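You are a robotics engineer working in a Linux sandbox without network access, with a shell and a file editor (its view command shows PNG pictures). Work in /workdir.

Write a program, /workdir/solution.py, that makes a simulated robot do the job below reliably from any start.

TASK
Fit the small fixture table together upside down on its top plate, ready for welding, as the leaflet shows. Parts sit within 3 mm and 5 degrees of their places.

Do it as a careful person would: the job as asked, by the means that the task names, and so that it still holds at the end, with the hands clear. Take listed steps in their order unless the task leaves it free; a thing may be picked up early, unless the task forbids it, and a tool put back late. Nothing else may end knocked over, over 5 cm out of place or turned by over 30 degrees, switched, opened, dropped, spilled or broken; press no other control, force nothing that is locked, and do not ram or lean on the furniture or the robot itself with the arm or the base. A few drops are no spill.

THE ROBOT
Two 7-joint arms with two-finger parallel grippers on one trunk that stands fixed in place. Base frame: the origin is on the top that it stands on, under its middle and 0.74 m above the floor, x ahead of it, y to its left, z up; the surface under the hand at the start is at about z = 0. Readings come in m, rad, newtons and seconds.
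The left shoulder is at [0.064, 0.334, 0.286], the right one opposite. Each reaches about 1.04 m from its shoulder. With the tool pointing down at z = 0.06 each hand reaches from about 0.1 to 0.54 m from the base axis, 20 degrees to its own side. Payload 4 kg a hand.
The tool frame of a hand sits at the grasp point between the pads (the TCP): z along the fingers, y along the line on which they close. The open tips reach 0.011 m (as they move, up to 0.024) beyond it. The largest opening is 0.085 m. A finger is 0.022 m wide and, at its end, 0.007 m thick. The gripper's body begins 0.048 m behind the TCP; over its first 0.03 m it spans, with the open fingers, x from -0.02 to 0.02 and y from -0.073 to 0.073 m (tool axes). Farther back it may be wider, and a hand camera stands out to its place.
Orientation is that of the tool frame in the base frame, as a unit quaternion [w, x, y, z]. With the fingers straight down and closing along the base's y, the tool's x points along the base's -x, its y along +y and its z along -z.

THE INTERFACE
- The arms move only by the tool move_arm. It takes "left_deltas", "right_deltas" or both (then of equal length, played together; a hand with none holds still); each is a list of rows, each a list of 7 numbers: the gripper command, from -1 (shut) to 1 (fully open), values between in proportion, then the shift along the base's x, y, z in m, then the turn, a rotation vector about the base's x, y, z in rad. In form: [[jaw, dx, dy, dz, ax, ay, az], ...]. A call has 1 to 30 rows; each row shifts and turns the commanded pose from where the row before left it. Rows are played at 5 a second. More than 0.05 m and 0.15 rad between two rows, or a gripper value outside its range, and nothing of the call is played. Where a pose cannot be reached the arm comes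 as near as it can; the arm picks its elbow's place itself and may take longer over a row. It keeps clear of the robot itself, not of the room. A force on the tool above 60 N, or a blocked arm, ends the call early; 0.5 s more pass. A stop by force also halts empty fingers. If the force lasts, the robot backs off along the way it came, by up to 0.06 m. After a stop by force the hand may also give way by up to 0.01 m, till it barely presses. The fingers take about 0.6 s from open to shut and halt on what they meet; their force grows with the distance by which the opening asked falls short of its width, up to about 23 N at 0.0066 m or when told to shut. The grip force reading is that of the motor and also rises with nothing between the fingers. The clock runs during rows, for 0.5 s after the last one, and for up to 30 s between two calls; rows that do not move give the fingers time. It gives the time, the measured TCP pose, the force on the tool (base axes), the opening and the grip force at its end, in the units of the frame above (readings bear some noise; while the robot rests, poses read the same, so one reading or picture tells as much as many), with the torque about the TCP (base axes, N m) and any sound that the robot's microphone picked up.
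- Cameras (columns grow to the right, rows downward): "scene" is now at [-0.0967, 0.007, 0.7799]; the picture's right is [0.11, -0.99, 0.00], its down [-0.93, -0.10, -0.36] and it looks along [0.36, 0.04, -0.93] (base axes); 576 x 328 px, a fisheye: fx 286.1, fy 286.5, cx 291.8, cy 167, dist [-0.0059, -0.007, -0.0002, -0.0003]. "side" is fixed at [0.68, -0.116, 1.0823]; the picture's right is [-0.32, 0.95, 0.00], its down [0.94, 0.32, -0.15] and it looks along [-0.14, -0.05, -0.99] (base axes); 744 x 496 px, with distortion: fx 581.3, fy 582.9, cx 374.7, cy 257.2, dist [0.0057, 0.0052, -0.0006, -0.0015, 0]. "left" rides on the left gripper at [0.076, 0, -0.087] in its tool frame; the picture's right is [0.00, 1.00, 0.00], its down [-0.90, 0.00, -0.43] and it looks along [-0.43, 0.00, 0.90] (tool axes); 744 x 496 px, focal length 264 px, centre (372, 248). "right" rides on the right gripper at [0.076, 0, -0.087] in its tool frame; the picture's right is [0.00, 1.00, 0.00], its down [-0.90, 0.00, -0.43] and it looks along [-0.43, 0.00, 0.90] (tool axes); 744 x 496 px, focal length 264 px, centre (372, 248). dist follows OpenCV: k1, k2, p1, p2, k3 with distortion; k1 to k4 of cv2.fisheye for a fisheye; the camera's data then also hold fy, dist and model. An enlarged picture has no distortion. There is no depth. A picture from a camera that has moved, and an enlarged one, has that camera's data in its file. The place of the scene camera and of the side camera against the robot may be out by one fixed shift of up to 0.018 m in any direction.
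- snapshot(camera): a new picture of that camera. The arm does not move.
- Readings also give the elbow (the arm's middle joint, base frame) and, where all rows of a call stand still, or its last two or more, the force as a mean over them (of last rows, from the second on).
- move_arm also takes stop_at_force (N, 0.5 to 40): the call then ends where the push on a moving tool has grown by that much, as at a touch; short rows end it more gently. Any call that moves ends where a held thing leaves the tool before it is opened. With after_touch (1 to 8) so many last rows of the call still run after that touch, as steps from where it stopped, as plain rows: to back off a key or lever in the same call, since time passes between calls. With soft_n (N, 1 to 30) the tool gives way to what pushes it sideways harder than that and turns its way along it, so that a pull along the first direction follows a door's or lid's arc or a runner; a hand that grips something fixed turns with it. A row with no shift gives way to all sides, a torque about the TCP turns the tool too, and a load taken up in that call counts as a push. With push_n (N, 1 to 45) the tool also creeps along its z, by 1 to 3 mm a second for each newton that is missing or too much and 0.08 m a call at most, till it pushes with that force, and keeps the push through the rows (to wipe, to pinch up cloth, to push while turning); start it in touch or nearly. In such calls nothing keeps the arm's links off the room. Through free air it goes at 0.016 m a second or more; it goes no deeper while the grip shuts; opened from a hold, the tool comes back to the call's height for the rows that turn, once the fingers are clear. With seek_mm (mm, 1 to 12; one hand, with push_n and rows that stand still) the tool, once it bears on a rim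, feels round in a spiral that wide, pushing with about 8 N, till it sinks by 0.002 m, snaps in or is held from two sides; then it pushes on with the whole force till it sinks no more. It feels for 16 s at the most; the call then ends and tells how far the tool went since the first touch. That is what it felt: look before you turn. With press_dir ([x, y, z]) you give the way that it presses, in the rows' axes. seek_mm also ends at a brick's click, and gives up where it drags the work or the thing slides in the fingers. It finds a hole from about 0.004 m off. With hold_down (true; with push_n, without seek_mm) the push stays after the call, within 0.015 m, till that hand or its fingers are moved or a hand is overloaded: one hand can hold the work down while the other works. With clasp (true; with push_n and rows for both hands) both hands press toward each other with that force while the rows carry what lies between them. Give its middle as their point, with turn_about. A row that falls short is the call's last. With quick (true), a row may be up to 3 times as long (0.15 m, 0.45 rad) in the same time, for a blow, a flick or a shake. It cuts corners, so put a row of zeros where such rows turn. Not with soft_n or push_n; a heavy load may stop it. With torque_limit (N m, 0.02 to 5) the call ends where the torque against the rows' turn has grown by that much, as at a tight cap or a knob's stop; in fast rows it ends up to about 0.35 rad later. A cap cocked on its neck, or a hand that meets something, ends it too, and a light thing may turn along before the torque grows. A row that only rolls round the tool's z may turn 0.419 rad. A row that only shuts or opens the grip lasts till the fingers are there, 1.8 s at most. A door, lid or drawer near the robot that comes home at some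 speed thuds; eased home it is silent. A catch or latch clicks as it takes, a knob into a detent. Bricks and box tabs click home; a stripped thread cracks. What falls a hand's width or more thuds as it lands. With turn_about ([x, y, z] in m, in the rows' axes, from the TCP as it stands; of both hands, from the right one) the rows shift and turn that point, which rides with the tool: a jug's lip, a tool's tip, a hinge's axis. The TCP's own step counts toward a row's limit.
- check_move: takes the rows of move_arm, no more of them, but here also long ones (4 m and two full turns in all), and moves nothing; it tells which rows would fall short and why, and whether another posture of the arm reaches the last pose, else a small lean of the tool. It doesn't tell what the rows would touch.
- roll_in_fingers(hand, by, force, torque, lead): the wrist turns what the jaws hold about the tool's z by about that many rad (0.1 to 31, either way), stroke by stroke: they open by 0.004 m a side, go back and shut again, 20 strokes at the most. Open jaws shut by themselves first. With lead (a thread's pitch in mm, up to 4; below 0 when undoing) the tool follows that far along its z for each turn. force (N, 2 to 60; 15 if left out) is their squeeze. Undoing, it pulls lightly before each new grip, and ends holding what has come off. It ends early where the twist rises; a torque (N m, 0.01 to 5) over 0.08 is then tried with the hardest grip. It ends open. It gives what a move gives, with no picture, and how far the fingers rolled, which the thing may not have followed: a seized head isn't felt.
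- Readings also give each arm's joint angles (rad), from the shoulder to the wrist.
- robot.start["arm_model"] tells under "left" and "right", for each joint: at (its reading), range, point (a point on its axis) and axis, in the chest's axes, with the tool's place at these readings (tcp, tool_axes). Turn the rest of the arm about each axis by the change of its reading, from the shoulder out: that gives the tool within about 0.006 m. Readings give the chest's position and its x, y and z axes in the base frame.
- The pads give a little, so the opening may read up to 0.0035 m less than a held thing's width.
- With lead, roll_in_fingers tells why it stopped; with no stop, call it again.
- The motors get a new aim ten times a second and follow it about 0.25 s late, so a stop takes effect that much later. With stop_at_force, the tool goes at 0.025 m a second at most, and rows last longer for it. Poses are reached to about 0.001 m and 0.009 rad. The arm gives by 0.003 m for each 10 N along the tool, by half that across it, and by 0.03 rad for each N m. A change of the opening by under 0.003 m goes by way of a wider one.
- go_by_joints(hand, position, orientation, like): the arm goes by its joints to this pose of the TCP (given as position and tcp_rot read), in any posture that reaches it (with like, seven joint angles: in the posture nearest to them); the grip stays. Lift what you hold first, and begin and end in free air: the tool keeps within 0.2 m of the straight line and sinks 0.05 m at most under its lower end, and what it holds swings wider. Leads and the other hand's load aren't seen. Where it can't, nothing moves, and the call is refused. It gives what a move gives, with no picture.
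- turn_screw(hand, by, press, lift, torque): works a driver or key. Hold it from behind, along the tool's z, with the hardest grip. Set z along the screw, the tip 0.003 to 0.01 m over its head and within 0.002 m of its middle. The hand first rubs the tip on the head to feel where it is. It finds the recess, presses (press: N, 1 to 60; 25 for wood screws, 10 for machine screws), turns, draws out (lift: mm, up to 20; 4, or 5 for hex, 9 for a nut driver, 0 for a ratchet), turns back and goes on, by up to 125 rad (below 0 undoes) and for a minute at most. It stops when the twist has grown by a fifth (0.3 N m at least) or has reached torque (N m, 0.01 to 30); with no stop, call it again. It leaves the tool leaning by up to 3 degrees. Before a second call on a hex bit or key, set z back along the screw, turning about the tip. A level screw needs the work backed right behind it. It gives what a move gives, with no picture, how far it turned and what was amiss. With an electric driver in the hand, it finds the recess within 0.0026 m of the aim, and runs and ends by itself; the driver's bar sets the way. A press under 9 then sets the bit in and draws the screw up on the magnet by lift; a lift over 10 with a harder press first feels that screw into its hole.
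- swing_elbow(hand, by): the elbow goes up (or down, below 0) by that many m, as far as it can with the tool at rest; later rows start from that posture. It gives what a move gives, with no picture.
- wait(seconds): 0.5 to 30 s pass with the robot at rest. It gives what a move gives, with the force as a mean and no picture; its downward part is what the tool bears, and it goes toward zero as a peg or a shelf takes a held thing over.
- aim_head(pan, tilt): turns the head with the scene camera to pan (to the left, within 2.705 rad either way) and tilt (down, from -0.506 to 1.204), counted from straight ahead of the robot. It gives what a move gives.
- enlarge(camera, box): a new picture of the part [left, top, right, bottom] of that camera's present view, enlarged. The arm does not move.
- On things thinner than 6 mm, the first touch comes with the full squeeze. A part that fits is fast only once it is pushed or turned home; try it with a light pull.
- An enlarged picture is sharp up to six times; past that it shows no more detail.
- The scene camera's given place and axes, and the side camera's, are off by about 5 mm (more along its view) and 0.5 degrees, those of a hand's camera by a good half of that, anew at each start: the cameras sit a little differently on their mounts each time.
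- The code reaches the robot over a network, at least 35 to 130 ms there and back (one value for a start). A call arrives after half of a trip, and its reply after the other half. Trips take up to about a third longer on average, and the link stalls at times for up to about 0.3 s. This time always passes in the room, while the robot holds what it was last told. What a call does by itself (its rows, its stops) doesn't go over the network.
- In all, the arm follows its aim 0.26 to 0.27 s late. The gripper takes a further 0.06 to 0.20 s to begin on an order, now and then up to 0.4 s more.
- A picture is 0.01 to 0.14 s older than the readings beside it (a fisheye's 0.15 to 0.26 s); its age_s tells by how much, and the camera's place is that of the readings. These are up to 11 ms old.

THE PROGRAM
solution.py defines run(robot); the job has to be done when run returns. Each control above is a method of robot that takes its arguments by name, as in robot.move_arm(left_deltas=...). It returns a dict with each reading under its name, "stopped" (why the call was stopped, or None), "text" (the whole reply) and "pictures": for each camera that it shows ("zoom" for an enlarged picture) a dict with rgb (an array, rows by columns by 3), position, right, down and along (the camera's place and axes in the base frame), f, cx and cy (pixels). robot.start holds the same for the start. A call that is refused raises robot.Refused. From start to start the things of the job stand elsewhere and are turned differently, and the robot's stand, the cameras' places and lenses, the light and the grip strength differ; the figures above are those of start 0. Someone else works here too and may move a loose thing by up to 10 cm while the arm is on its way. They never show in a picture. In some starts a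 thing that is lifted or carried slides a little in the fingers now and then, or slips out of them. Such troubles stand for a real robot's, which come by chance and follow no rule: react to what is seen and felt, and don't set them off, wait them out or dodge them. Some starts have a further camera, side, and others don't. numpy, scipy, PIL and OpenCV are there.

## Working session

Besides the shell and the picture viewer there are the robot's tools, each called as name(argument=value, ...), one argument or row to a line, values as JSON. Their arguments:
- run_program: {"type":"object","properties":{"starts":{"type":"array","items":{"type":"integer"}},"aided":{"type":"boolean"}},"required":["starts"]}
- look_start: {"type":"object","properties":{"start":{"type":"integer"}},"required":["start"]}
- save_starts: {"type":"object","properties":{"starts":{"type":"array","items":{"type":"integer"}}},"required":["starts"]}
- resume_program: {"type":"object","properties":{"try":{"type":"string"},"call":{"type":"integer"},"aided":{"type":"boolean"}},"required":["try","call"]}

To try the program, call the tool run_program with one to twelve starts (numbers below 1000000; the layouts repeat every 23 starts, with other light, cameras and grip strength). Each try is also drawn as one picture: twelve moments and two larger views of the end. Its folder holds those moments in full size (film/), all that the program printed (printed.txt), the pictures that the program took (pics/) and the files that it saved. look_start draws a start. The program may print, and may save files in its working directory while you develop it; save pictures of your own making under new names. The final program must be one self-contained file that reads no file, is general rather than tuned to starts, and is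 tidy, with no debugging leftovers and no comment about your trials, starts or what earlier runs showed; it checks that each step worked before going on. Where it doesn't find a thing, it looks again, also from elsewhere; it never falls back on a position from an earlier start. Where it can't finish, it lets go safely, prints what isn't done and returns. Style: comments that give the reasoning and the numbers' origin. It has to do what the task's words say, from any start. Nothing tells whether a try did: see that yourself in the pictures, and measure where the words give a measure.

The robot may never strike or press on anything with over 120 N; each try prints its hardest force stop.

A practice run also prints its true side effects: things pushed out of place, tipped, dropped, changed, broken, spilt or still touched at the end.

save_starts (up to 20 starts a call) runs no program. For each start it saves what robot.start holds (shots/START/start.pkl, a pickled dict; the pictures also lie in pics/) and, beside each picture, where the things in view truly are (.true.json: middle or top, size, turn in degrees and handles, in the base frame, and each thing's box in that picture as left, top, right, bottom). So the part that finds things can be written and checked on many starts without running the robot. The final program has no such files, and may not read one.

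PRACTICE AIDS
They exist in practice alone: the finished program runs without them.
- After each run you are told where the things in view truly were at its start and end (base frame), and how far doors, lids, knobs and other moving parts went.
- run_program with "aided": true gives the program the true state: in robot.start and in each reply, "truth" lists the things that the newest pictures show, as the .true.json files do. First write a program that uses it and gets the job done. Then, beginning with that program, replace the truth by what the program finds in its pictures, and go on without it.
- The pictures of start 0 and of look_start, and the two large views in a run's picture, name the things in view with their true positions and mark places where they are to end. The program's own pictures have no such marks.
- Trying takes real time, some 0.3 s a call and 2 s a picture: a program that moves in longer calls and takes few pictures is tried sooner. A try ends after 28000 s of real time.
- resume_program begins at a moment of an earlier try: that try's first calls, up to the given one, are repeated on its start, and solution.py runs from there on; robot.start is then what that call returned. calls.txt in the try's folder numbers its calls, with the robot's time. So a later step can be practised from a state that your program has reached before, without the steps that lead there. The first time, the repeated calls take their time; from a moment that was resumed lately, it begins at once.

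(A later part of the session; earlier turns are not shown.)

```bash
cd /workdir && cat dev/s/20_vision.py
```

```text
# ---------------------------------------------------------------- seeing

def ramp(value, low, high):
    return np.clip((value - low) / (high - low), 0, 1)


class View:
    """One picture without distortion: its camera, and how much each pixel looks like a part."""

    def __init__(self, picture, correction=np.zeros(6), opening=None):
        axes = np.column_stack([picture['right'], picture['down'], picture['along']])
        self.given = Pose(picture['position'], Rotation.from_matrix(axes).as_matrix())
        self.camera = self.given.nudged(correction)
        self.f = picture['f']
        self.centre = np.array([picture['cx'], picture['cy']]) - 0.5    # pixels counted at their middles
        # The cameras' colour casts differ, so each picture is balanced to make the bench's wood
        # (its commonest warm colour) come out as 160 : 133 : 94. Steel is then grey or bluish.
        rgb = picture['rgb'].astype(np.float32) + 6
        r, g, b = rgb.reshape(-1, 3).T
        wood = (r > 1.3 * b) & (r * b < 1.02 * g * g) & (g > 60)
        if wood.mean() > 0.03:
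            rgb *= np.float32((160, 133, 94) / np.median(rgb.reshape(-1, 3)[wood], axis=0))
        r, g, b = np.log(cv2.GaussianBlur(rgb, (0, 0), 0.6)).transpose(2, 0, 1)
        self.rgb = rgb
        self.mask = {'steel': ramp(r - b, 0.42, 0.16), 'red': ramp(r - g - 0.6 * (g - b), 0.15, 0.38)}
        self.wood = np.uint8((np.abs(r - b - 0.56) < 0.16) & (np.abs(r - g - 0.2) < 0.09) & (g > np.log(50)))
        self.clear = np.ones(r.shape, np.uint8)
        if opening is not None:
            self.blank_fingers(opening)

    def blank_fingers(self, opening):
        """The gripper's outline in its own camera, as tangents from the optical axis."""
        inner = opening / 2 / 0.125
        finger = [(inner - 0.015, 0.06), (inner + 0.13, 0.06), (inner + 0.24, 0.28), (inner + 0.47, 0.28),
                  (inner + 1.3, 0.85), (inner + 1.3, 1.1), (-0.1, 1.1), (-0.1, 0.68), (inner - 0.015, 0.68)]
        for side in (-1, 1):
            cv2.fillPoly(self.clear, [np.int32(self.centre + self.f * np.array(finger) * (side, 1))], 0)

    def project(self, points, camera=None):
        x = (camera or self.camera).inverse()(points)
        return self.centre + self.f * x[..., :2] / np.maximum(x[..., 2:], 1e-3)

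    def read(self, layer, pixels, outside=0.0):
        return map_coordinates(layer, [pixels[..., 1], pixels[..., 0]], output=np.float32, order=1, cval=outside)

    def shows(self, points):
        return self.read(self.clear, self.project(points)) > 0.99

    def outline(self, thing, others, creases=False):
        """The thing's edge points in sight (own axes); for each the outward normal in the picture,
        whether it is on the rim of the thing's image, and whether its edge runs lengthwise."""
        shape, eye = thing.shape, thing.pose.inverse()(self.camera.p)
        point, first, second = shape.edges.transpose(1, 0, 2)
        sight, along = eye - point, np.cross(first, second)
        facing = np.array([(sight * first).sum(1) > 0, (sight * second).sum(1) > 0])
        rim = facing[0] != facing[1]
        out = unit(np.cross(along, sight))
        out *= np.sign((out * (first + second)).sum(1, keepdims=True))
        world = thing.pose(point + 3e-4 * (first + second))
        # Edges on the bench are left out: their shadows would shift them.
        use = (rim | (creases & facing.all(0))) & (world[:, 2] > 0.002) & self.shows(world)
        for other in [thing, *others]:
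            use[use] = ~other.hides(self.camera.p, world[use])
        if shape is FRAME:
            # The tubes' long corners are rounded to 3 mm; the outline runs inside the sharp corner.
            rounded = np.abs(np.where(point[:, 2] > 0.027, along[:, 0], along[:, 2]))
            point = point + 0.003 * rounded[:, None] * (out - first - second)
        point, along, out = point[use], along[use], out[use]
        pixel = self.project(thing.pose(point))
        normal = unit(self.project(thing.pose(point + 1e-4 * along)) - pixel)[:, ::-1] * (-1, 1)
        normal *= np.sign(((self.project(thing.pose(point + 1e-4 * out)) - pixel) * normal).sum(1, keepdims=True))
        return point, normal, rim[use], np.abs(along[:, 0]) > 0.7

    def seek(self, thing, point, normal, rim, reach):
        """Seeks each edge point within reach (m) across its edge; gives the pixels, and which were found."""
        pixel, mask = self.project(thing.pose(point)), self.mask[thing.shape.colour]
        span = max(1.5, reach * self.f / np.linalg.norm(self.camera.p - thing.pose.p))
        steps = np.arange(-round(2 * span) - 6, round(2 * span) + 7) / 2
        probes = (pixel[:, None, None] + steps[:, None, None] * normal[:, None, None]
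                  + np.array([-1, 0, 1])[:, None] * (normal[:, ::-1] * (-1, 1))[:, None, None])

        def slope(layer, blur):
            return gaussian_filter1d(self.read(layer, probes, np.nan).mean(2), blur, 1, order=1, mode='nearest')

        strength = np.nan_to_num(np.sqrt(sum(slope(self.rgb[..., c], 1.3) ** 2 for c in range(3))))
        # Of the peaks, prefer a near one, and on a rim one where the part's colour ends.
        leaving = np.nan_to_num(-slope(mask, 2.5)) * 7 * rim[:, None]
        peak = (strength >= np.roll(strength, 1, 1)) & (strength > np.roll(strength, -1, 1)) & (np.abs(steps) <= span)
        merit = peak * np.sqrt(strength) * np.maximum(0, 0.3 + leaving) * np.exp(-0.5 * (steps / span) ** 2)
        best, rows = np.clip(merit.argmax(1), 1, len(steps) - 2), np.arange(len(point))
        before, top, after = (strength[rows, best + k] for k in (-1, 0, 1))
        shift = steps[best] + 0.25 * (before - after) / np.minimum(before - 2 * top + after, -1e-6)
        pixel = pixel + shift[:, None] * normal
        return pixel, (merit.max(1, initial=0) > 0) & (top > 3) & (self.read(mask, pixel - 1.2 * normal) > 0.4)

    def cover(self, thing):
        """The pixels that the thing covers, and two more all round."""
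        layer = np.zeros(self.clear.shape, np.uint8)
        for box in thing.pose(thing.shape.corners).reshape(-1, 8, 3):
            if self.camera.inverse()(box)[:, 2].min() > 0.02:
                cv2.fillConvexPoly(layer, cv2.convexHull(np.int32(np.round(self.project(box)))), 1)
        return cv2.dilate(layer, np.ones((5, 5))) > 0

    def unexplained(self, shape, known):
        """How much each pixel looks like a part of that shape that is not among the known things."""
        layer = self.mask[shape.colour].copy()
        r, g, b = np.log(cv2.GaussianBlur(self.rgb, (0, 0), 0.6)).transpose(2, 0, 1)
        if shape is SHORT:
            layer *= ramp(b - r, 0.12, 0.28)        # blued steel; the plate and the long ribs are grey
        for thing in known:
            cover = self.cover(thing)
            if thing.shape is PLATE and shape is LONG and cover.any():
                # Lit alike, a long rib is about twice as bright as the plate round it.
                ground = cv2.medianBlur(np.uint8(40 * np.where(cover, g, np.median(g[cover]))), 81) / 40
                layer[cover] *= ramp(g - ground, 0.12, 0.35)[cover]
            elif thing.shape in (shape, LEAFLET, COLUMN) or (thing.shape is SHORT and shape is LONG):
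                layer[cover] = np.minimum(layer[cover], 0.3)
        return np.where(self.clear, layer, 0.3)

    def bars(self, shape, height, around, radius, count, layer=None):
        """Rough poses of the shape's main bar, lying level at that height near a point.

        The picture is laid flat at that height and turned in steps; a bar has the part's colour
        along its core, and not on its flanks nor past its ends. A rib's flanks are taken halfway
        to its neighbours in the rack, 45 mm away.
        """
        core, flank = {PLATE: (0.095, 0.118), FRAME: (0.011, 0.034)}.get(shape, (0.001, 0.0225))
        cell = 0.004 if shape is PLATE else 0.002
        half = round((radius + shape.high[0] + 0.03) / cell)
        axis = np.arange(-half, half + 1) * cell
        grid = np.stack([*np.meshgrid(around[0] + axis, around[1] + axis), np.full((len(axis),) * 2, height)], -1)
        layer = np.where(self.clear, self.mask[shape.colour], 0.4) if layer is None else layer
        flat = self.read(layer, self.project(grid), 0.4)
        length, width, aside = (round(v / cell) for v in (shape.high[0] - 0.004, core, flank))
        beyond, too_far, hits = round((shape.high[0] + 0.022) / cell), np.hypot(axis, axis[:, None]) > radius, []
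        for yaw in np.radians(np.arange(0, 180, 1.5)):
            turned = cv2.warpAffine(flat, cv2.getRotationMatrix2D((half, half), np.degrees(yaw), 1), flat.shape)
            body, strip, end = (cv2.blur(turned, (2 * a + 1, 2 * b + 1))
                                for a, b in ((length, width), (length, 1), (3, max(1, width))))
            score = (body - 0.35 * (np.roll(strip, aside, 0) + np.roll(strip, -aside, 0))
                     - 0.15 * (np.roll(end, beyond, 1) + np.roll(end, -beyond, 1)))
            score[too_far] = 0
            for row, col in np.argwhere((score > 0.35) & (score == cv2.dilate(score, np.ones((9, 25))))):
                hits.append((score[row, col], yaw, axis[col], axis[row]))
        poses = []
        for _, yaw, x, y in sorted(hits, reverse=True)[:100 * count]:
            pose = level(at_height(around, height), yaw) @ Pose((x, y, 0))
            if len(poses) < count and not any(in_line(pose, other, 0.02) for other in poses):
                poses.append(pose)
        return poses


def slide(thing, views, others, reach):
    """Shifts the thing lengthwise to where its ends and notches best part its colour from the rest."""
    shifts = np.arange(-reach, reach, 0.0005)
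    score = -np.abs(shifts)
    for view in views:
        point, normal, rim, lengthwise = view.outline(thing, others)
        pixel = view.project(thing.pose(point[~lengthwise] + shifts[:, None, None] * (1, 0, 0)))
        for side in (-1, 1):
            score -= side * view.read(view.mask[thing.shape.colour], pixel + 2 * side * normal[~lengthwise], 0.5).sum(1)
    thing.pose = thing.pose @ Pose((shifts[score.argmax()], 0, 0))


def fit(thing, views, others, give, reach=0.004, calibrate=False):
    """Moves the thing till its edges lie on those in the views.

    give: how far its pose may be off (shifts and turns in its own axes). With calibrate, the
    common error of the views' camera mount is solved for as well and put into the views.
    Returns the share of its lengthwise edges that lie within a pixel, and that of the others.
    """
    start, x = thing.pose, np.zeros(12 if calibrate else 6)
    spread = np.r_[give, [0.005] * 3, [0.01] * 3][:len(x)]      # the mount: as stated for the robot
    for span in (reach, reach / 2, reach / 4, 0, 0):
        seen, lengthwise, hit = [], [], []
        for view in views:
            point, normal, rim, runs = view.outline(thing, others, span == 0 and thing.shape in (LONG, SHORT))
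            pixel, found = view.seek(thing, point, normal, rim, span)
            seen.append((view, point[found], pixel[found], normal[found]))
            lengthwise += list(runs)
            hit += list(found)

        def misses(x):
            pose = start.nudged(x[:6])
            return np.concatenate([((view.project(pose(point), view.given.nudged(x[6:]) if calibrate else None)
                                     - pixel) * normal).sum(1) for view, point, pixel, normal in seen])

        # Robust weights, scaled to the span: a miss of a third of it counts half.
        scale = max(0.4, span * views[0].f / np.linalg.norm(views[0].camera.p - start.p) / 3)
        for _ in range(4):
            miss = misses(x)
            slopes = np.column_stack([(misses(x + 1e-6 * e) - miss) / 1e-6 for e in np.eye(len(x))])
            weighted = slopes.T / (scale ** 2 + miss ** 2) / 4      # neighbouring points err together
            x -= np.linalg.solve(weighted @ slopes + np.diag(spread ** -2.0), weighted @ miss + x / spread ** 2)
        thing.pose = start.nudged(x[:6])
        if calibrate:
            for view in views:
                view.camera = view.given.nudged(x[6:])
    thing.error = np.sqrt(np.diag(np.linalg.inv(weighted @ slopes + np.diag(spread ** -2.0))))[:6]
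    lengthwise, hit = np.array(lengthwise, bool), np.array(hit, bool)
    hit[hit.copy()] = np.abs(misses(x)) < 1
    return hit[lengthwise].sum() / max(20, lengthwise.sum()), hit[~lengthwise].sum() / max(6, (~lengthwise).sum())


def centre_line(views, layers, pose, shape):
    """The straight line near a rough level pose along which all views have the most of their layers."""
    stations, top = np.linspace(-0.85, 0.85, 13), 0.15 if shape is FRAME else 0.075
    across, heights = np.linspace(-0.03, 0.03, 21), np.linspace(0, top, 26)
    grid = level(at_height(pose.p, 0), bearing(pose.R[:, 0]))(
        np.stack(np.meshgrid(stations * shape.high[0], across, heights, indexing='ij'), -1))
    volume = sum(view.read(cv2.GaussianBlur(layer, (0, 0), 0.01 * view.f / np.linalg.norm(view.camera.p - pose.p)),
                           view.project(grid), 0.3) for view, layer in zip(views, layers))
    a, h, b, k = np.indices(volume.shape[1:] * 2).reshape(4, -1)        # both ends' cells
    total = sum(cut[np.int32(a + t * (b - a) + 0.5), np.int32(h + t * (k - h) + 0.5)]
                for t, cut in zip(np.linspace(0, 1, len(stations)), volume))
    best = total.argmax()
    first, last = grid[0, a[best], h[best]], grid[-1, b[best], k[best]]
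    along = unit(last - first)
    side = unit(np.cross(UP, along))
    return Pose((first + last) / 2, np.column_stack([along, side, np.cross(along, side)]))
```

```bash
cd /workdir && cat dev/s/30_arm.py
```

```text
# ---------------------------------------------------------------- the arm

# The hand camera's mount, from the robot's description: place, then right, down and along.
CAMERA = Pose((0.076, 0, -0.087), np.array([(0, 1, 0), (-0.9028, 0, -0.4301), (-0.4301, 0, 0.9028)]).T)
UPPER, FORE, WRIST = 0.4209, 0.3144, 0.3095     # upper arm, forearm, and wrist's centre to TCP
SPAN = (0.267, 0.721)       # shoulder to wrist with the elbow a little inside its limits
BEND = 1.9                  # the same for the angle between forearm and hand
TWIST = 2.0                 # hand's turn from the arm's plane that leaves the last joint room to spare
SHUT, OPEN = -1.0, 1.0


def jaw_for(width):
    return width / 0.0425 - 1


def down(yaw, lean=0.0):
    """Fingers down with the camera's side toward yaw; lean swings the tips toward that side."""
    c, s = np.cos(yaw), np.sin(yaw)
    return np.array([[c, s, 0], [s, -c, 0], [0, 0, -1.0]]) @ turn((0, lean, 0))


def yaw_of(R):
    """The yaw from which the least tilt leads to this hand orientation."""
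    return np.arctan2(R[0, 1] + R[1, 0], R[0, 0] - R[1, 1])


class Arm:
    """Moves one hand by absolute poses, and keeps track of the pose last commanded (aim)."""

    def __init__(self, robot, side):
        self.robot, self.side = robot, side
        model = robot.start['arm_model'][side]
        chest = Pose(robot.start['chest position'], np.transpose(robot.start['chest axes']))
        self.zero, self.limits = np.array(model['at']), np.transpose(model['range'])
        self.points, self.axes = chest(model['point']), unit(np.array(model['axis']) @ chest.R.T)
        self.tool = chest @ Pose(model['tcp'], Rotation.from_matrix(np.transpose(model['tool_axes'])).as_matrix())
        self.shoulder = at_height(self.points[0], self.points[1, 2])
        self.jaw, self.correction = OPEN, np.zeros(6)
        self.take(robot.start)
        self.aim = self.pose

    def take(self, reply):
        w, x, y, z = reply[self.side + '_tcp_rot']
        self.pose = Pose(reply[self.side + '_position'], Rotation.from_quat([x, y, z, w]).as_matrix())
        self.opening, self.stopped = reply[self.side + '_opening'], reply.get('stopped')

    def view(self):
        self.robot.wait(seconds=0.5)        # a picture is older than its camera's data: let the arm settle
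        picture = self.robot.snapshot(camera=self.side)['pictures'][self.side]
        return View(picture, self.correction, self.opening)

    # -- postures

    def forward(self, angles):
        """The tool's pose at these joint angles, and each joint's point and axis."""
        chain, points, axes = Pose(), [], []
        for point, axis, angle in zip(self.points, self.axes, angles - self.zero):
            points.append(chain(point))
            axes.append(chain.R @ axis)
            chain = chain @ Pose(point, turn(angle * axis)) @ Pose(-point)
        return chain @ self.tool, np.array(points), np.array(axes)

    def elbow_up(self, goal):
        """Joint angles for the pose with the upper arm untwisted (damped least squares)."""
        free, solutions = [0, 1, 3, 4, 5, 6], []
        for roll in (-2, 0, 2):
            angles = np.array([self.azimuth(goal.p) * np.sign(self.axes[0, 2]), 0.5, 0, 1.4, 0, 1.2, roll])
            for _ in range(50):
                pose, points, axes = self.forward(angles)
                miss = np.r_[goal.p - pose.p, 0.3 * rotvec(goal.R @ pose.R.T)]
                slopes = np.hstack([np.cross(axes, pose.p - points), 0.3 * axes])[free].T
                step = slopes.T @ np.linalg.solve(slopes @ slopes.T + 2e-4 * np.eye(6), miss)
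                angles[free] += step / max(1, np.abs(step).max() / 0.4)
                angles = np.clip(angles, self.limits[0] + 0.02, self.limits[1] - 0.02)
            solutions.append((np.linalg.norm(miss), list(angles)))
        return min(solutions)[1]

    def by_joints(self, angles):
        pose = self.forward(np.array(angles))[0]
        x, y, z, w = Rotation.from_matrix(pose.R).as_quat().tolist()
        self.take(self.robot.go_by_joints(hand=self.side, position=pose.p.tolist(), orientation=[w, x, y, z],
                                          like=[float(a) for a in angles]))
        self.aim = self.pose

    def park(self):
        """Upper arm upright and turned a little outward: out of the head's view and of the other's way."""
        self.by_joints([-0.15 * np.sign(self.shoulder[1] * self.axes[0, 2]), 0.02, 0, 1.0, 0, 0.7, 0])

    # -- reach

    def azimuth(self, p):
        return bearing(p - self.shoulder)

    def reaches(self, pose):
        """Whether the arm takes the pose with its elbow up and its wrist neither over nor behind the shoulder."""
        line = pose.p - WRIST * pose.R[:, 2] - self.shoulder
        span, out = np.linalg.norm(line), np.hypot(line[0], line[1])
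        if not SPAN[0] <= span <= SPAN[1] or out < 0.12 or line[0] < -0.6 * out:
            return False
        slope = np.arctan2(line[2], out) - np.arccos((span ** 2 + FORE ** 2 - UPPER ** 2) / (2 * span * FORE))
        return (np.cos(slope) * heading(bearing(line)) + np.sin(slope) * UP) @ pose.R[:, 2] > np.cos(BEND)

    def twist(self, pose):
        return wrap(yaw_of(pose.R) - self.azimuth(pose((0, 0, -WRIST))))

    def within_reach(self, pose, about=None):
        """The pose, tilted about its TCP (or another point) as little as brings it within reach."""
        about = pose.p if about is None else about
        axis = unit(np.cross(UP, about - self.shoulder))
        for angle, sign in itertools.product(np.arange(0, 0.8, 0.01), (1, -1)):
            tilted = Pose(about, turn(sign * angle * axis)) @ (pose + -about)
            if self.reaches(tilted):
                return tilted
        return pose

    def facing(self, target, yaw, lean, distance, above):
        """The hand's pose that shows the target from that distance, above the picture's middle by that tangent."""
        pose = Pose(target, down(yaw, lean)) @ Pose(-CAMERA((0, -above * distance, distance)))
        return self.within_reach(pose, target)

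    # -- moves

    def move(self, poses, step=0.049, **options):
        """Straight from pose to pose in rows of at most step; tells whether it ran to the end."""
        rows = []
        for pose in poses:
            change = np.r_[pose.p - self.aim.p, rotvec(pose.R @ self.aim.R.T)]
            count = int(np.ceil(max(1, np.linalg.norm(change[:3]) / step, np.linalg.norm(change[3:]) / 0.149)))
            rows += [[float(self.jaw), *(change / count).tolist()]] * count
            self.aim = pose
        for first in range(0, len(rows), 30):
            self.take(self.robot.move_arm(**{self.side + '_deltas': rows[first:first + 30]}, **options))
            if self.stopped:
                self.aim = self.pose
                return False
        if 'push_n' in options:         # the push moves the commanded height by itself
            self.aim = Pose(at_height(self.aim.p, self.pose.p[2]), self.aim.R)
        return True

    def grip(self, jaw):
        self.jaw = jaw
        self.move([self.aim])

    def feel(self, pose, force=5):
        """Goes slowly toward the pose; tells whether it touched something on the way."""
        return not self.move([pose], step=0.005, stop_at_force=force)

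    def own_up(self):
        """Takes the measured pose as the commanded one, so that the next move makes up for the
        difference. Only after a slow move: a fast one leaves a lag that goes by itself."""
        self.aim = self.pose

    def legs(self, goal, height, via):
        """Lists of poses: up to the height, across (turning over the point via, if given), down to the goal.

        The yaw is counted from the arm's plane, so the hand never turns through its last joint's stop.
        """
        def state(pose):
            yaw, azimuth = yaw_of(pose.R), self.azimuth(pose((0, 0, -WRIST)))
            return np.r_[pose.p, azimuth + wrap(yaw - azimuth), rotvec(down(yaw).T @ pose.R)]

        first, last = state(self.aim), state(goal)
        way = [first, first.copy(), last.copy(), last]
        for middle in way[1:3]:
            middle[2] = max(middle[2], height)
        if via is not None:
            way[2:2] = [np.r_[via[:2], height, yaw, (first[4:] + last[4:]) / 2] for yaw in (first[3], last[3])]
        legs = []
        for a, b in zip(way, way[1:]):
            count = np.ceil(max(np.linalg.norm(b[:3] - a[:3]) / 0.044, np.linalg.norm(b[3:] - a[3:]) / 0.13, 1))
            legs.append([self.within_reach(Pose(x[:3], down(x[3]) @ turn(x[4:])))
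                         for x in np.linspace(a, b, 3 * int(count) + 1)])
        return legs

    def follow(self, legs):
        """Every third pose makes a row. Each leg's first row stands still, so that no corner is cut."""
        return self.move([pose for leg in legs if not np.allclose(leg[0].p, leg[-1].p) or not np.allclose(leg[0].R, leg[-1].R)
                          for pose in leg[::3]][1:] or [self.aim])

    def astray(self):
        return (np.linalg.norm(self.pose.p - self.aim.p) > 0.012
                or np.linalg.norm(rotvec(self.pose.R @ self.aim.R.T)) > 0.08)
```

```bash
cd /workdir && cat dev/s/40_plan.py
```

```text
# ---------------------------------------------------------------- planning

# The leaflet's steps 2 to 6: each part's place in the plate's axes. Seated ribs have their tabs
# 4 mm deep in the 5 mm plate; the frames stand on it, between the inner and the outer short rib.
PLACES = ([(LONG, level((0, s * y, 0.0185), 0)) for y in LONG_AT for s in (-1, 1)]
          + [(SHORT, level((s * x, 0, 0.0185), np.pi / 2)) for x in SHORT_AT for s in (-1, 1)]
          + [(FRAME, level((s * np.mean(SHORT_AT), 0, 0.06), np.pi / 2)) for s in (-1, 1)])
STANDS = {LONG: 0.024, SHORT: 0.024, FRAME: 0.0575}     # height of the middle, in a rack or on the bench
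MIDDLE = {LONG: 0.002, SHORT: 0.002, FRAME: 0.0425}     # the middle of the bar that is gripped, in own axes
# The TCP in the part's axes: 31 mm of a rib and all of a frame's bar lie between the pads. On ribs
# it is 8 mm toward the camera, whose weight then rests on the part's middle.
GRIP = {LONG: (0.008, 0, 0.013), SHORT: (0.008, 0, 0.013), FRAME: (0, 0, 0.0455)}
WIDE = {LONG: 0.021, SHORT: 0.021, FRAME: 0.051}        # opening to come down over a part
SLACK = 0.035       # a part that slides farther than this in the fingers has left them
RUN_UP = 0.045      # the last of the way to a grip goes straight along the fingers
# What the hand fills above a rib while it takes or fits it, in the rib's axes.
HEADROOM = Shape('headroom', None, [(-0.05, 0.05, -0.068, 0.068, 0.06, 0.2)])

# pose: the part as it will lie between the pads; tool: the TCP in its axes; start: the TCP before
# the fingers shut, with the opening width; upright: whether it is a grip from the part's top.
Grip = namedtuple('Grip', 'cost pose tool start width upright')
Plan = namedtuple('Plan', 'part grip goal')


class Scene:
    """What is known of the bench, and the choice of grips, ways and places on it."""

    def __init__(self, arm, plate):
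        self.arm, self.plate = arm, plate
        self.loose, self.fitted = [], {}        # parts yet to fit; parts fitted, by their index in PLACES
        self.racks = {}
        self.fixed = [Thing(COLUMN, Pose(arm.shoulder * (1, s, 0))) for s in (-1, 1)] + [Thing(POST, Pose())]
        self.ground = []                        # the views that show where the bench is bare

    def parts(self, shape=None):
        return [part for part in (*self.loose, *self.fitted.values()) if shape in (None, part.shape)]

    def things(self, *but):
        return [thing for thing in (self.plate, *self.parts(), *self.racks.values(), *self.fixed) if thing not in but]

    def missing(self, shape):
        return sum(kind is shape for kind, _ in PLACES) - len(self.parts(shape))

    def forget(self, part):
        self.loose = [other for other in self.loose if other is not part]
        self.fitted = {index: other for index, other in self.fitted.items() if other is not part}

    def place(self, index):
        return self.plate.pose @ PLACES[index][1]

    def slots(self, shape):
        return [self.racks[shape].pose @ Pose((0, y, STANDS[shape])) for y in SLOTS]

    def stands(self, part):
        """Whether a frame stands on the bench, or a rib in its rack (where it has 9 degrees of play)."""
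        if abs(part.pose.p[2] - STANDS[part.shape]) > 0.002 or abs(part.pose.R[2, 0]) > 0.02 or part.pose.R[2, 2] < 0.975:
            return False
        return part.shape is FRAME or any(in_line(part.pose, slot, 0.006) for slot in self.slots(part.shape))

    def room(self, thing, *but, enough=0.03):
        """The least gap between the thing and all else. Tall things get 4 mm more: they meet the
        hand's body and wrist, whose places are less sure than the fingers'."""
        return min(thing.bounds()[0][2], *(thing.gap(other, enough + 0.004) - 0.004 * (other.shape in (FRAME, LEAFLET))
                                           for other in self.things(*but)))

    # -- ways

    def route(self, goal, load, floor):
        """The lowest way for the hand that passes everything by 10 mm; failing that, the roomiest.

        load is the held part in tool axes, or None. It is taken to hang as low as a slide could leave it,
        and may be turned over the plate, where its ends have the most room.
        """
        arm, hand = self.arm, hand_shape(round(max(self.arm.opening, 0.0425 * (self.arm.jaw + 1)), 3))
        vias = [None]
        if load and abs(wrap(yaw_of(goal.R) - yaw_of(arm.aim.R))) > 0.3:
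            vias += [self.plate.pose((0, y, 0)) for y in (0, -0.03, 0.03)]
        best, found = 0.001, None
        for height, via in itertools.product(np.arange(max(floor, min(arm.aim.p[2], goal.p[2])), 0.45, 0.015), vias):
            legs, gap = arm.legs(goal, height, via), 0.01
            for pose in itertools.chain(*legs[1:-1]):
                movers = [Thing(hand, pose)] + ([Thing(load.shape, pose @ load.pose + (0.01 - SLACK) * UP)] if load else [])
                gap = min(gap, *(self.room(mover, enough=0.01) for mover in movers))
                if gap <= best:
                    break
            else:
                best, found = gap + 1e-4, legs
                if best > 0.01:
                    break
        return found

    # -- grips

    def top_grips(self, part):
        """Grips on the two faces, from the top edge.

        A lean in the part's plane keeps the pads flat on it and brings near and far places within reach.
        A rib may also be tipped by the shutting fingers: within its play if it stands in the rack, and by
        up to 40 degrees if it lies with its top edge free, so that one finger gets under it.
        """
        shape, pose, pivot = part.shape, part.pose, -0.016
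        leans, tips = np.arange(-0.4, 0.41, 0.05), [0]
        if shape is not FRAME and self.stands(part):
            pivot = COMB_TOP - 0.003 - STANDS[shape]
            pose, tips = level(pose((0, 0, pivot)), bearing(pose.R[:, 0])) + -pivot * UP, np.arange(-0.15, 0.151, 0.01)
        elif shape is not FRAME:
            leans, tips = leans[::2], np.arange(-0.7, 0.71, 0.1)
        for end, lean, tip in itertools.product(ENDWISE, leans, tips):
            tipped = pose @ end @ rolled(tip, pivot)
            # A steep scoop is 6 mm shallower, or the lower finger would meet the bench under the rack.
            tool = Pose(GRIP[shape], down(0, lean)) + 0.006 * (abs(tip) > 0.45) * UP
            width = round(WIDE[shape] + 0.013 * abs(tip), 3)
            edge = (tipped.inverse() @ part.pose)((0, 0, shape.high[2]))[1]
            aside = np.sign(edge) * max(0, abs(edge) - (width / 2 - shape.high[1] - 0.002))
            cost = 2 * abs(lean) + 10 * abs(tip) + 20 * max(0, abs(tip) - 0.12) * (pivot > -0.016)
            yield Grip(cost, tipped, tool, tipped @ (tool + (0, aside, 0)), width, True)

    def side_grips(self, part):
        """Grips across the bar of a part that lies on its side; on a rib only the fingertips get hold."""
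        shape = part.shape
        if shape is FRAME:
            width, bite, tips, shifts = WIDE[FRAME], 0.025, [0], (0, -0.025, 0.025)
        else:       # the shifts stay clear of the tabs
            width, bite, tips, shifts = 0.044, 0.002, (0, -0.1, 0.1, -0.2, 0.2), (0, -0.03, 0.03) if shape is LONG else (0,)
        for end, lean, tip, shift in itertools.product(ENDWISE, np.arange(-0.3, 0.31, 0.1), tips, shifts):
            tipped = part.pose @ end @ rolled(tip, MIDDLE[shape])
            side = np.sign(tipped.R[2, 1])
            tool = Pose((shift, side * (shape.high[1] - bite + tip_length(width)), MIDDLE[shape]),
                        turn((-side * np.pi / 2, 0, 0)) @ down(0, lean))
            yield Grip(6 * abs(lean) + 10 * abs(tip) + 40 * abs(shift), tipped, tool, tipped @ tool, width, False)

    def plan(self, part, grips, goals, *but):
        """The first of the goals that one of the grips can take the part to, with the easiest such grip."""
        arm = self.arm
        grips = [grip for grip in grips if grip.start.R[2, 2] < -0.56       # at most 56 degrees from upright
                 and all(map(arm.reaches, (grip.start, grip.pose @ grip.tool + 0.02 * UP)))]

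        @functools.cache
        def roomy(k):
            hand, start = hand_shape(grips[k].width), grips[k].start
            return all(Thing(hand, pose).gap(part, 0.002) > 0.001 and self.room(Thing(hand, pose), part, *but, enough=0.002) > 0.0012
                       for pose in (start @ Pose(-back * UP) for back in np.linspace(0, RUN_UP, 4)))

        for goal in goals if any(map(roomy, np.argsort([grip.cost for grip in grips]))) else ():
            options = []
            for (k, grip), end in itertools.product(enumerate(grips), ENDWISE):
                put = goal @ end @ grip.tool
                if put.R[2, 2] < 0.05 and arm.reaches(put) and arm.reaches(put + 0.04 * UP):
                    twists = np.abs([arm.twist(grip.start), arm.twist(put), arm.twist(Pose(put.p, grip.start.R))])
                    options.append((grip.cost + 0.1 * twists.sum() + 5 * max(0, twists.max() - TWIST), k, goal @ end))
            for _, k, end in sorted(options, key=lambda option: option[0]):
                hand = hand_shape(grips[k].width)
                if roomy(k) and all(self.room(Thing(hand, end @ grips[k].tool @ Pose(-back * UP)), part, *but, enough=0.002) > 0.0012
                                    for back in (0, RUN_UP)):
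                    return Plan(part, grips[k], end)
        return None

    # -- places

    def open_to(self, part, pose, *but):
        """Whether no other loose part lies at that pose or over it."""
        return all(Thing(part.shape, pose + rise * UP).gap(other, 0.002) > 0.001
                   for other in self.loose if other not in (part, *but) for rise in (0, 0.02, 0.04, 0.06))

    def in_the_way(self, frame, margin):
        """Whether the frame is where the hand will be for one of the ribs that are left."""
        poses = [self.place(index) for index, (shape, _) in enumerate(PLACES) if index not in self.fitted and shape is not FRAME]
        poses += [part.pose for part in self.loose if part.shape is not FRAME]
        return any(Thing(HEADROOM, pose).gap(frame) < margin for pose in poses)

    def spots(self, frame, *but):
        """Poses in which the frame can stand on bare bench, in nobody's way; the nearest first."""
        steps, base = np.arange(-0.45, 0.451, 0.015), bearing(self.plate.pose.R[:, 0])
        x, y, yaw = (grid.ravel() for grid in np.meshgrid(steps, steps, base + np.arange(6) * np.pi / 6))
        middle = np.column_stack([frame.pose.p[0] + x, frame.pose.p[1] + y, np.zeros(len(x))])
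        along, across = (np.column_stack([np.cos(a), np.sin(a), np.zeros(len(a))]) for a in (yaw, yaw + np.pi / 2))
        keep = np.argsort(np.hypot(x, y) + 0.015 * np.abs(wrap(2 * (yaw - bearing(frame.pose.R[:, 0])))))
        for a, b in itertools.product((-0.1, -0.05, 0.05, 0.1), (-0.032, 0.032)):       # all round both feet
            points = middle[keep] + a * along[keep] + b * across[keep]
            keep = keep[np.any([view.shows(points) & (view.read(view.wood, view.project(points)) > 0.5)
                                for view in self.ground], axis=0)]
        for k in keep:
            spot = Thing(FRAME, level(middle[k] + STANDS[FRAME] * UP, yaw[k]))
            if (all(spot.gap(other) > 0.02 for other in self.things(frame, *but)) and not self.in_the_way(spot, 0.014)
                    and self.arm.reaches(spot.pose @ Pose(GRIP[FRAME], down(0)))):
                yield spot.pose

    def beds(self, rib, goal, *but):
        """Poses in which a rib can lie flat on a rack's combs and be scooped up from there."""
        for shape, y, side in itertools.product((LONG, SHORT), (0, -0.022, 0.022, -0.04, 0.04, -0.05, 0.05, -0.06, 0.06), (-1, 1)):
            bed = Thing(rib.shape, self.racks[shape].pose @ Pose((0, y, COMB_TOP + 0.002)) @ rolled(side * np.pi / 2))
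            if (all(bed.gap(other) > 0.009 for other in self.things(rib, self.racks[shape], *but))
                    and self.plan(bed, self.top_grips(bed), [goal], rib, *but)):
                yield bed.pose

    # -- what to do next

    def plan_aside(self, part):
        """A plan to get a frame onto a free spot, or a rib back into its rack."""
        if part.shape is FRAME:
            return self.plan(part, [*self.top_grips(part), *self.side_grips(part)], self.spots(part))
        return self.plan(part, self.top_grips(part), [slot for slot in self.slots(part.shape) if self.open_to(part, slot)])

    def plan_toward(self, part, goal, *but):
        """A plan to take the part to the goal, or else to where it can be gripped by its top."""
        plan = self.open_to(part, goal, *but) and self.plan(part, self.top_grips(part), [goal], *but)
        if plan or abs(part.pose.R[2, 1]) < 0.5:
            return plan
        goals = self.spots(part, *but) if part.shape is FRAME else self.beds(part, goal, *but)
        return self.plan(part, self.side_grips(part), goals, *but)

    def next_plan(self, index):
        """The next move toward filling that place."""
        shape, goal = PLACES[index][0], self.place(index)
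        frames = [part for part in self.loose if part.shape is FRAME]
        for frame in frames if shape is not FRAME else ():
            plan = (not self.stands(frame) or self.in_the_way(frame, 0.006)) and self.plan_aside(frame)
            if plan:
                return plan

        def order(part):        # uncovered parts first, of those the fallen ones, then the nearest
            line = part.pose(np.linspace(-1, 1, 60)[:, None] * (part.shape.high[0], 0, 0) + MIDDLE[shape] * UP)
            covered = any(other.hides(part.pose.p + 10 * UP, line).any() for other in self.loose if other is not part)
            return covered, self.stands(part), np.linalg.norm(part.pose.p - self.plate.pose.p)

        parts = sorted((part for part in self.loose if part.shape is shape), key=order)
        for part in parts:
            plan = self.plan_toward(part, goal)
            if plan:
                return plan
        # A fallen part may lie too close to another for the fingers: then that one has to go first.
        movable = frames + [part for part in self.parts(shape) if part not in frames]
        for part, other in itertools.product(parts, movable):
            plan = (other is not part and part.gap(other, 0.1) < 0.1 and self.plan_toward(part, goal, other)
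                    and self.plan_aside(other))
            if plan:
                return plan
        return None
```

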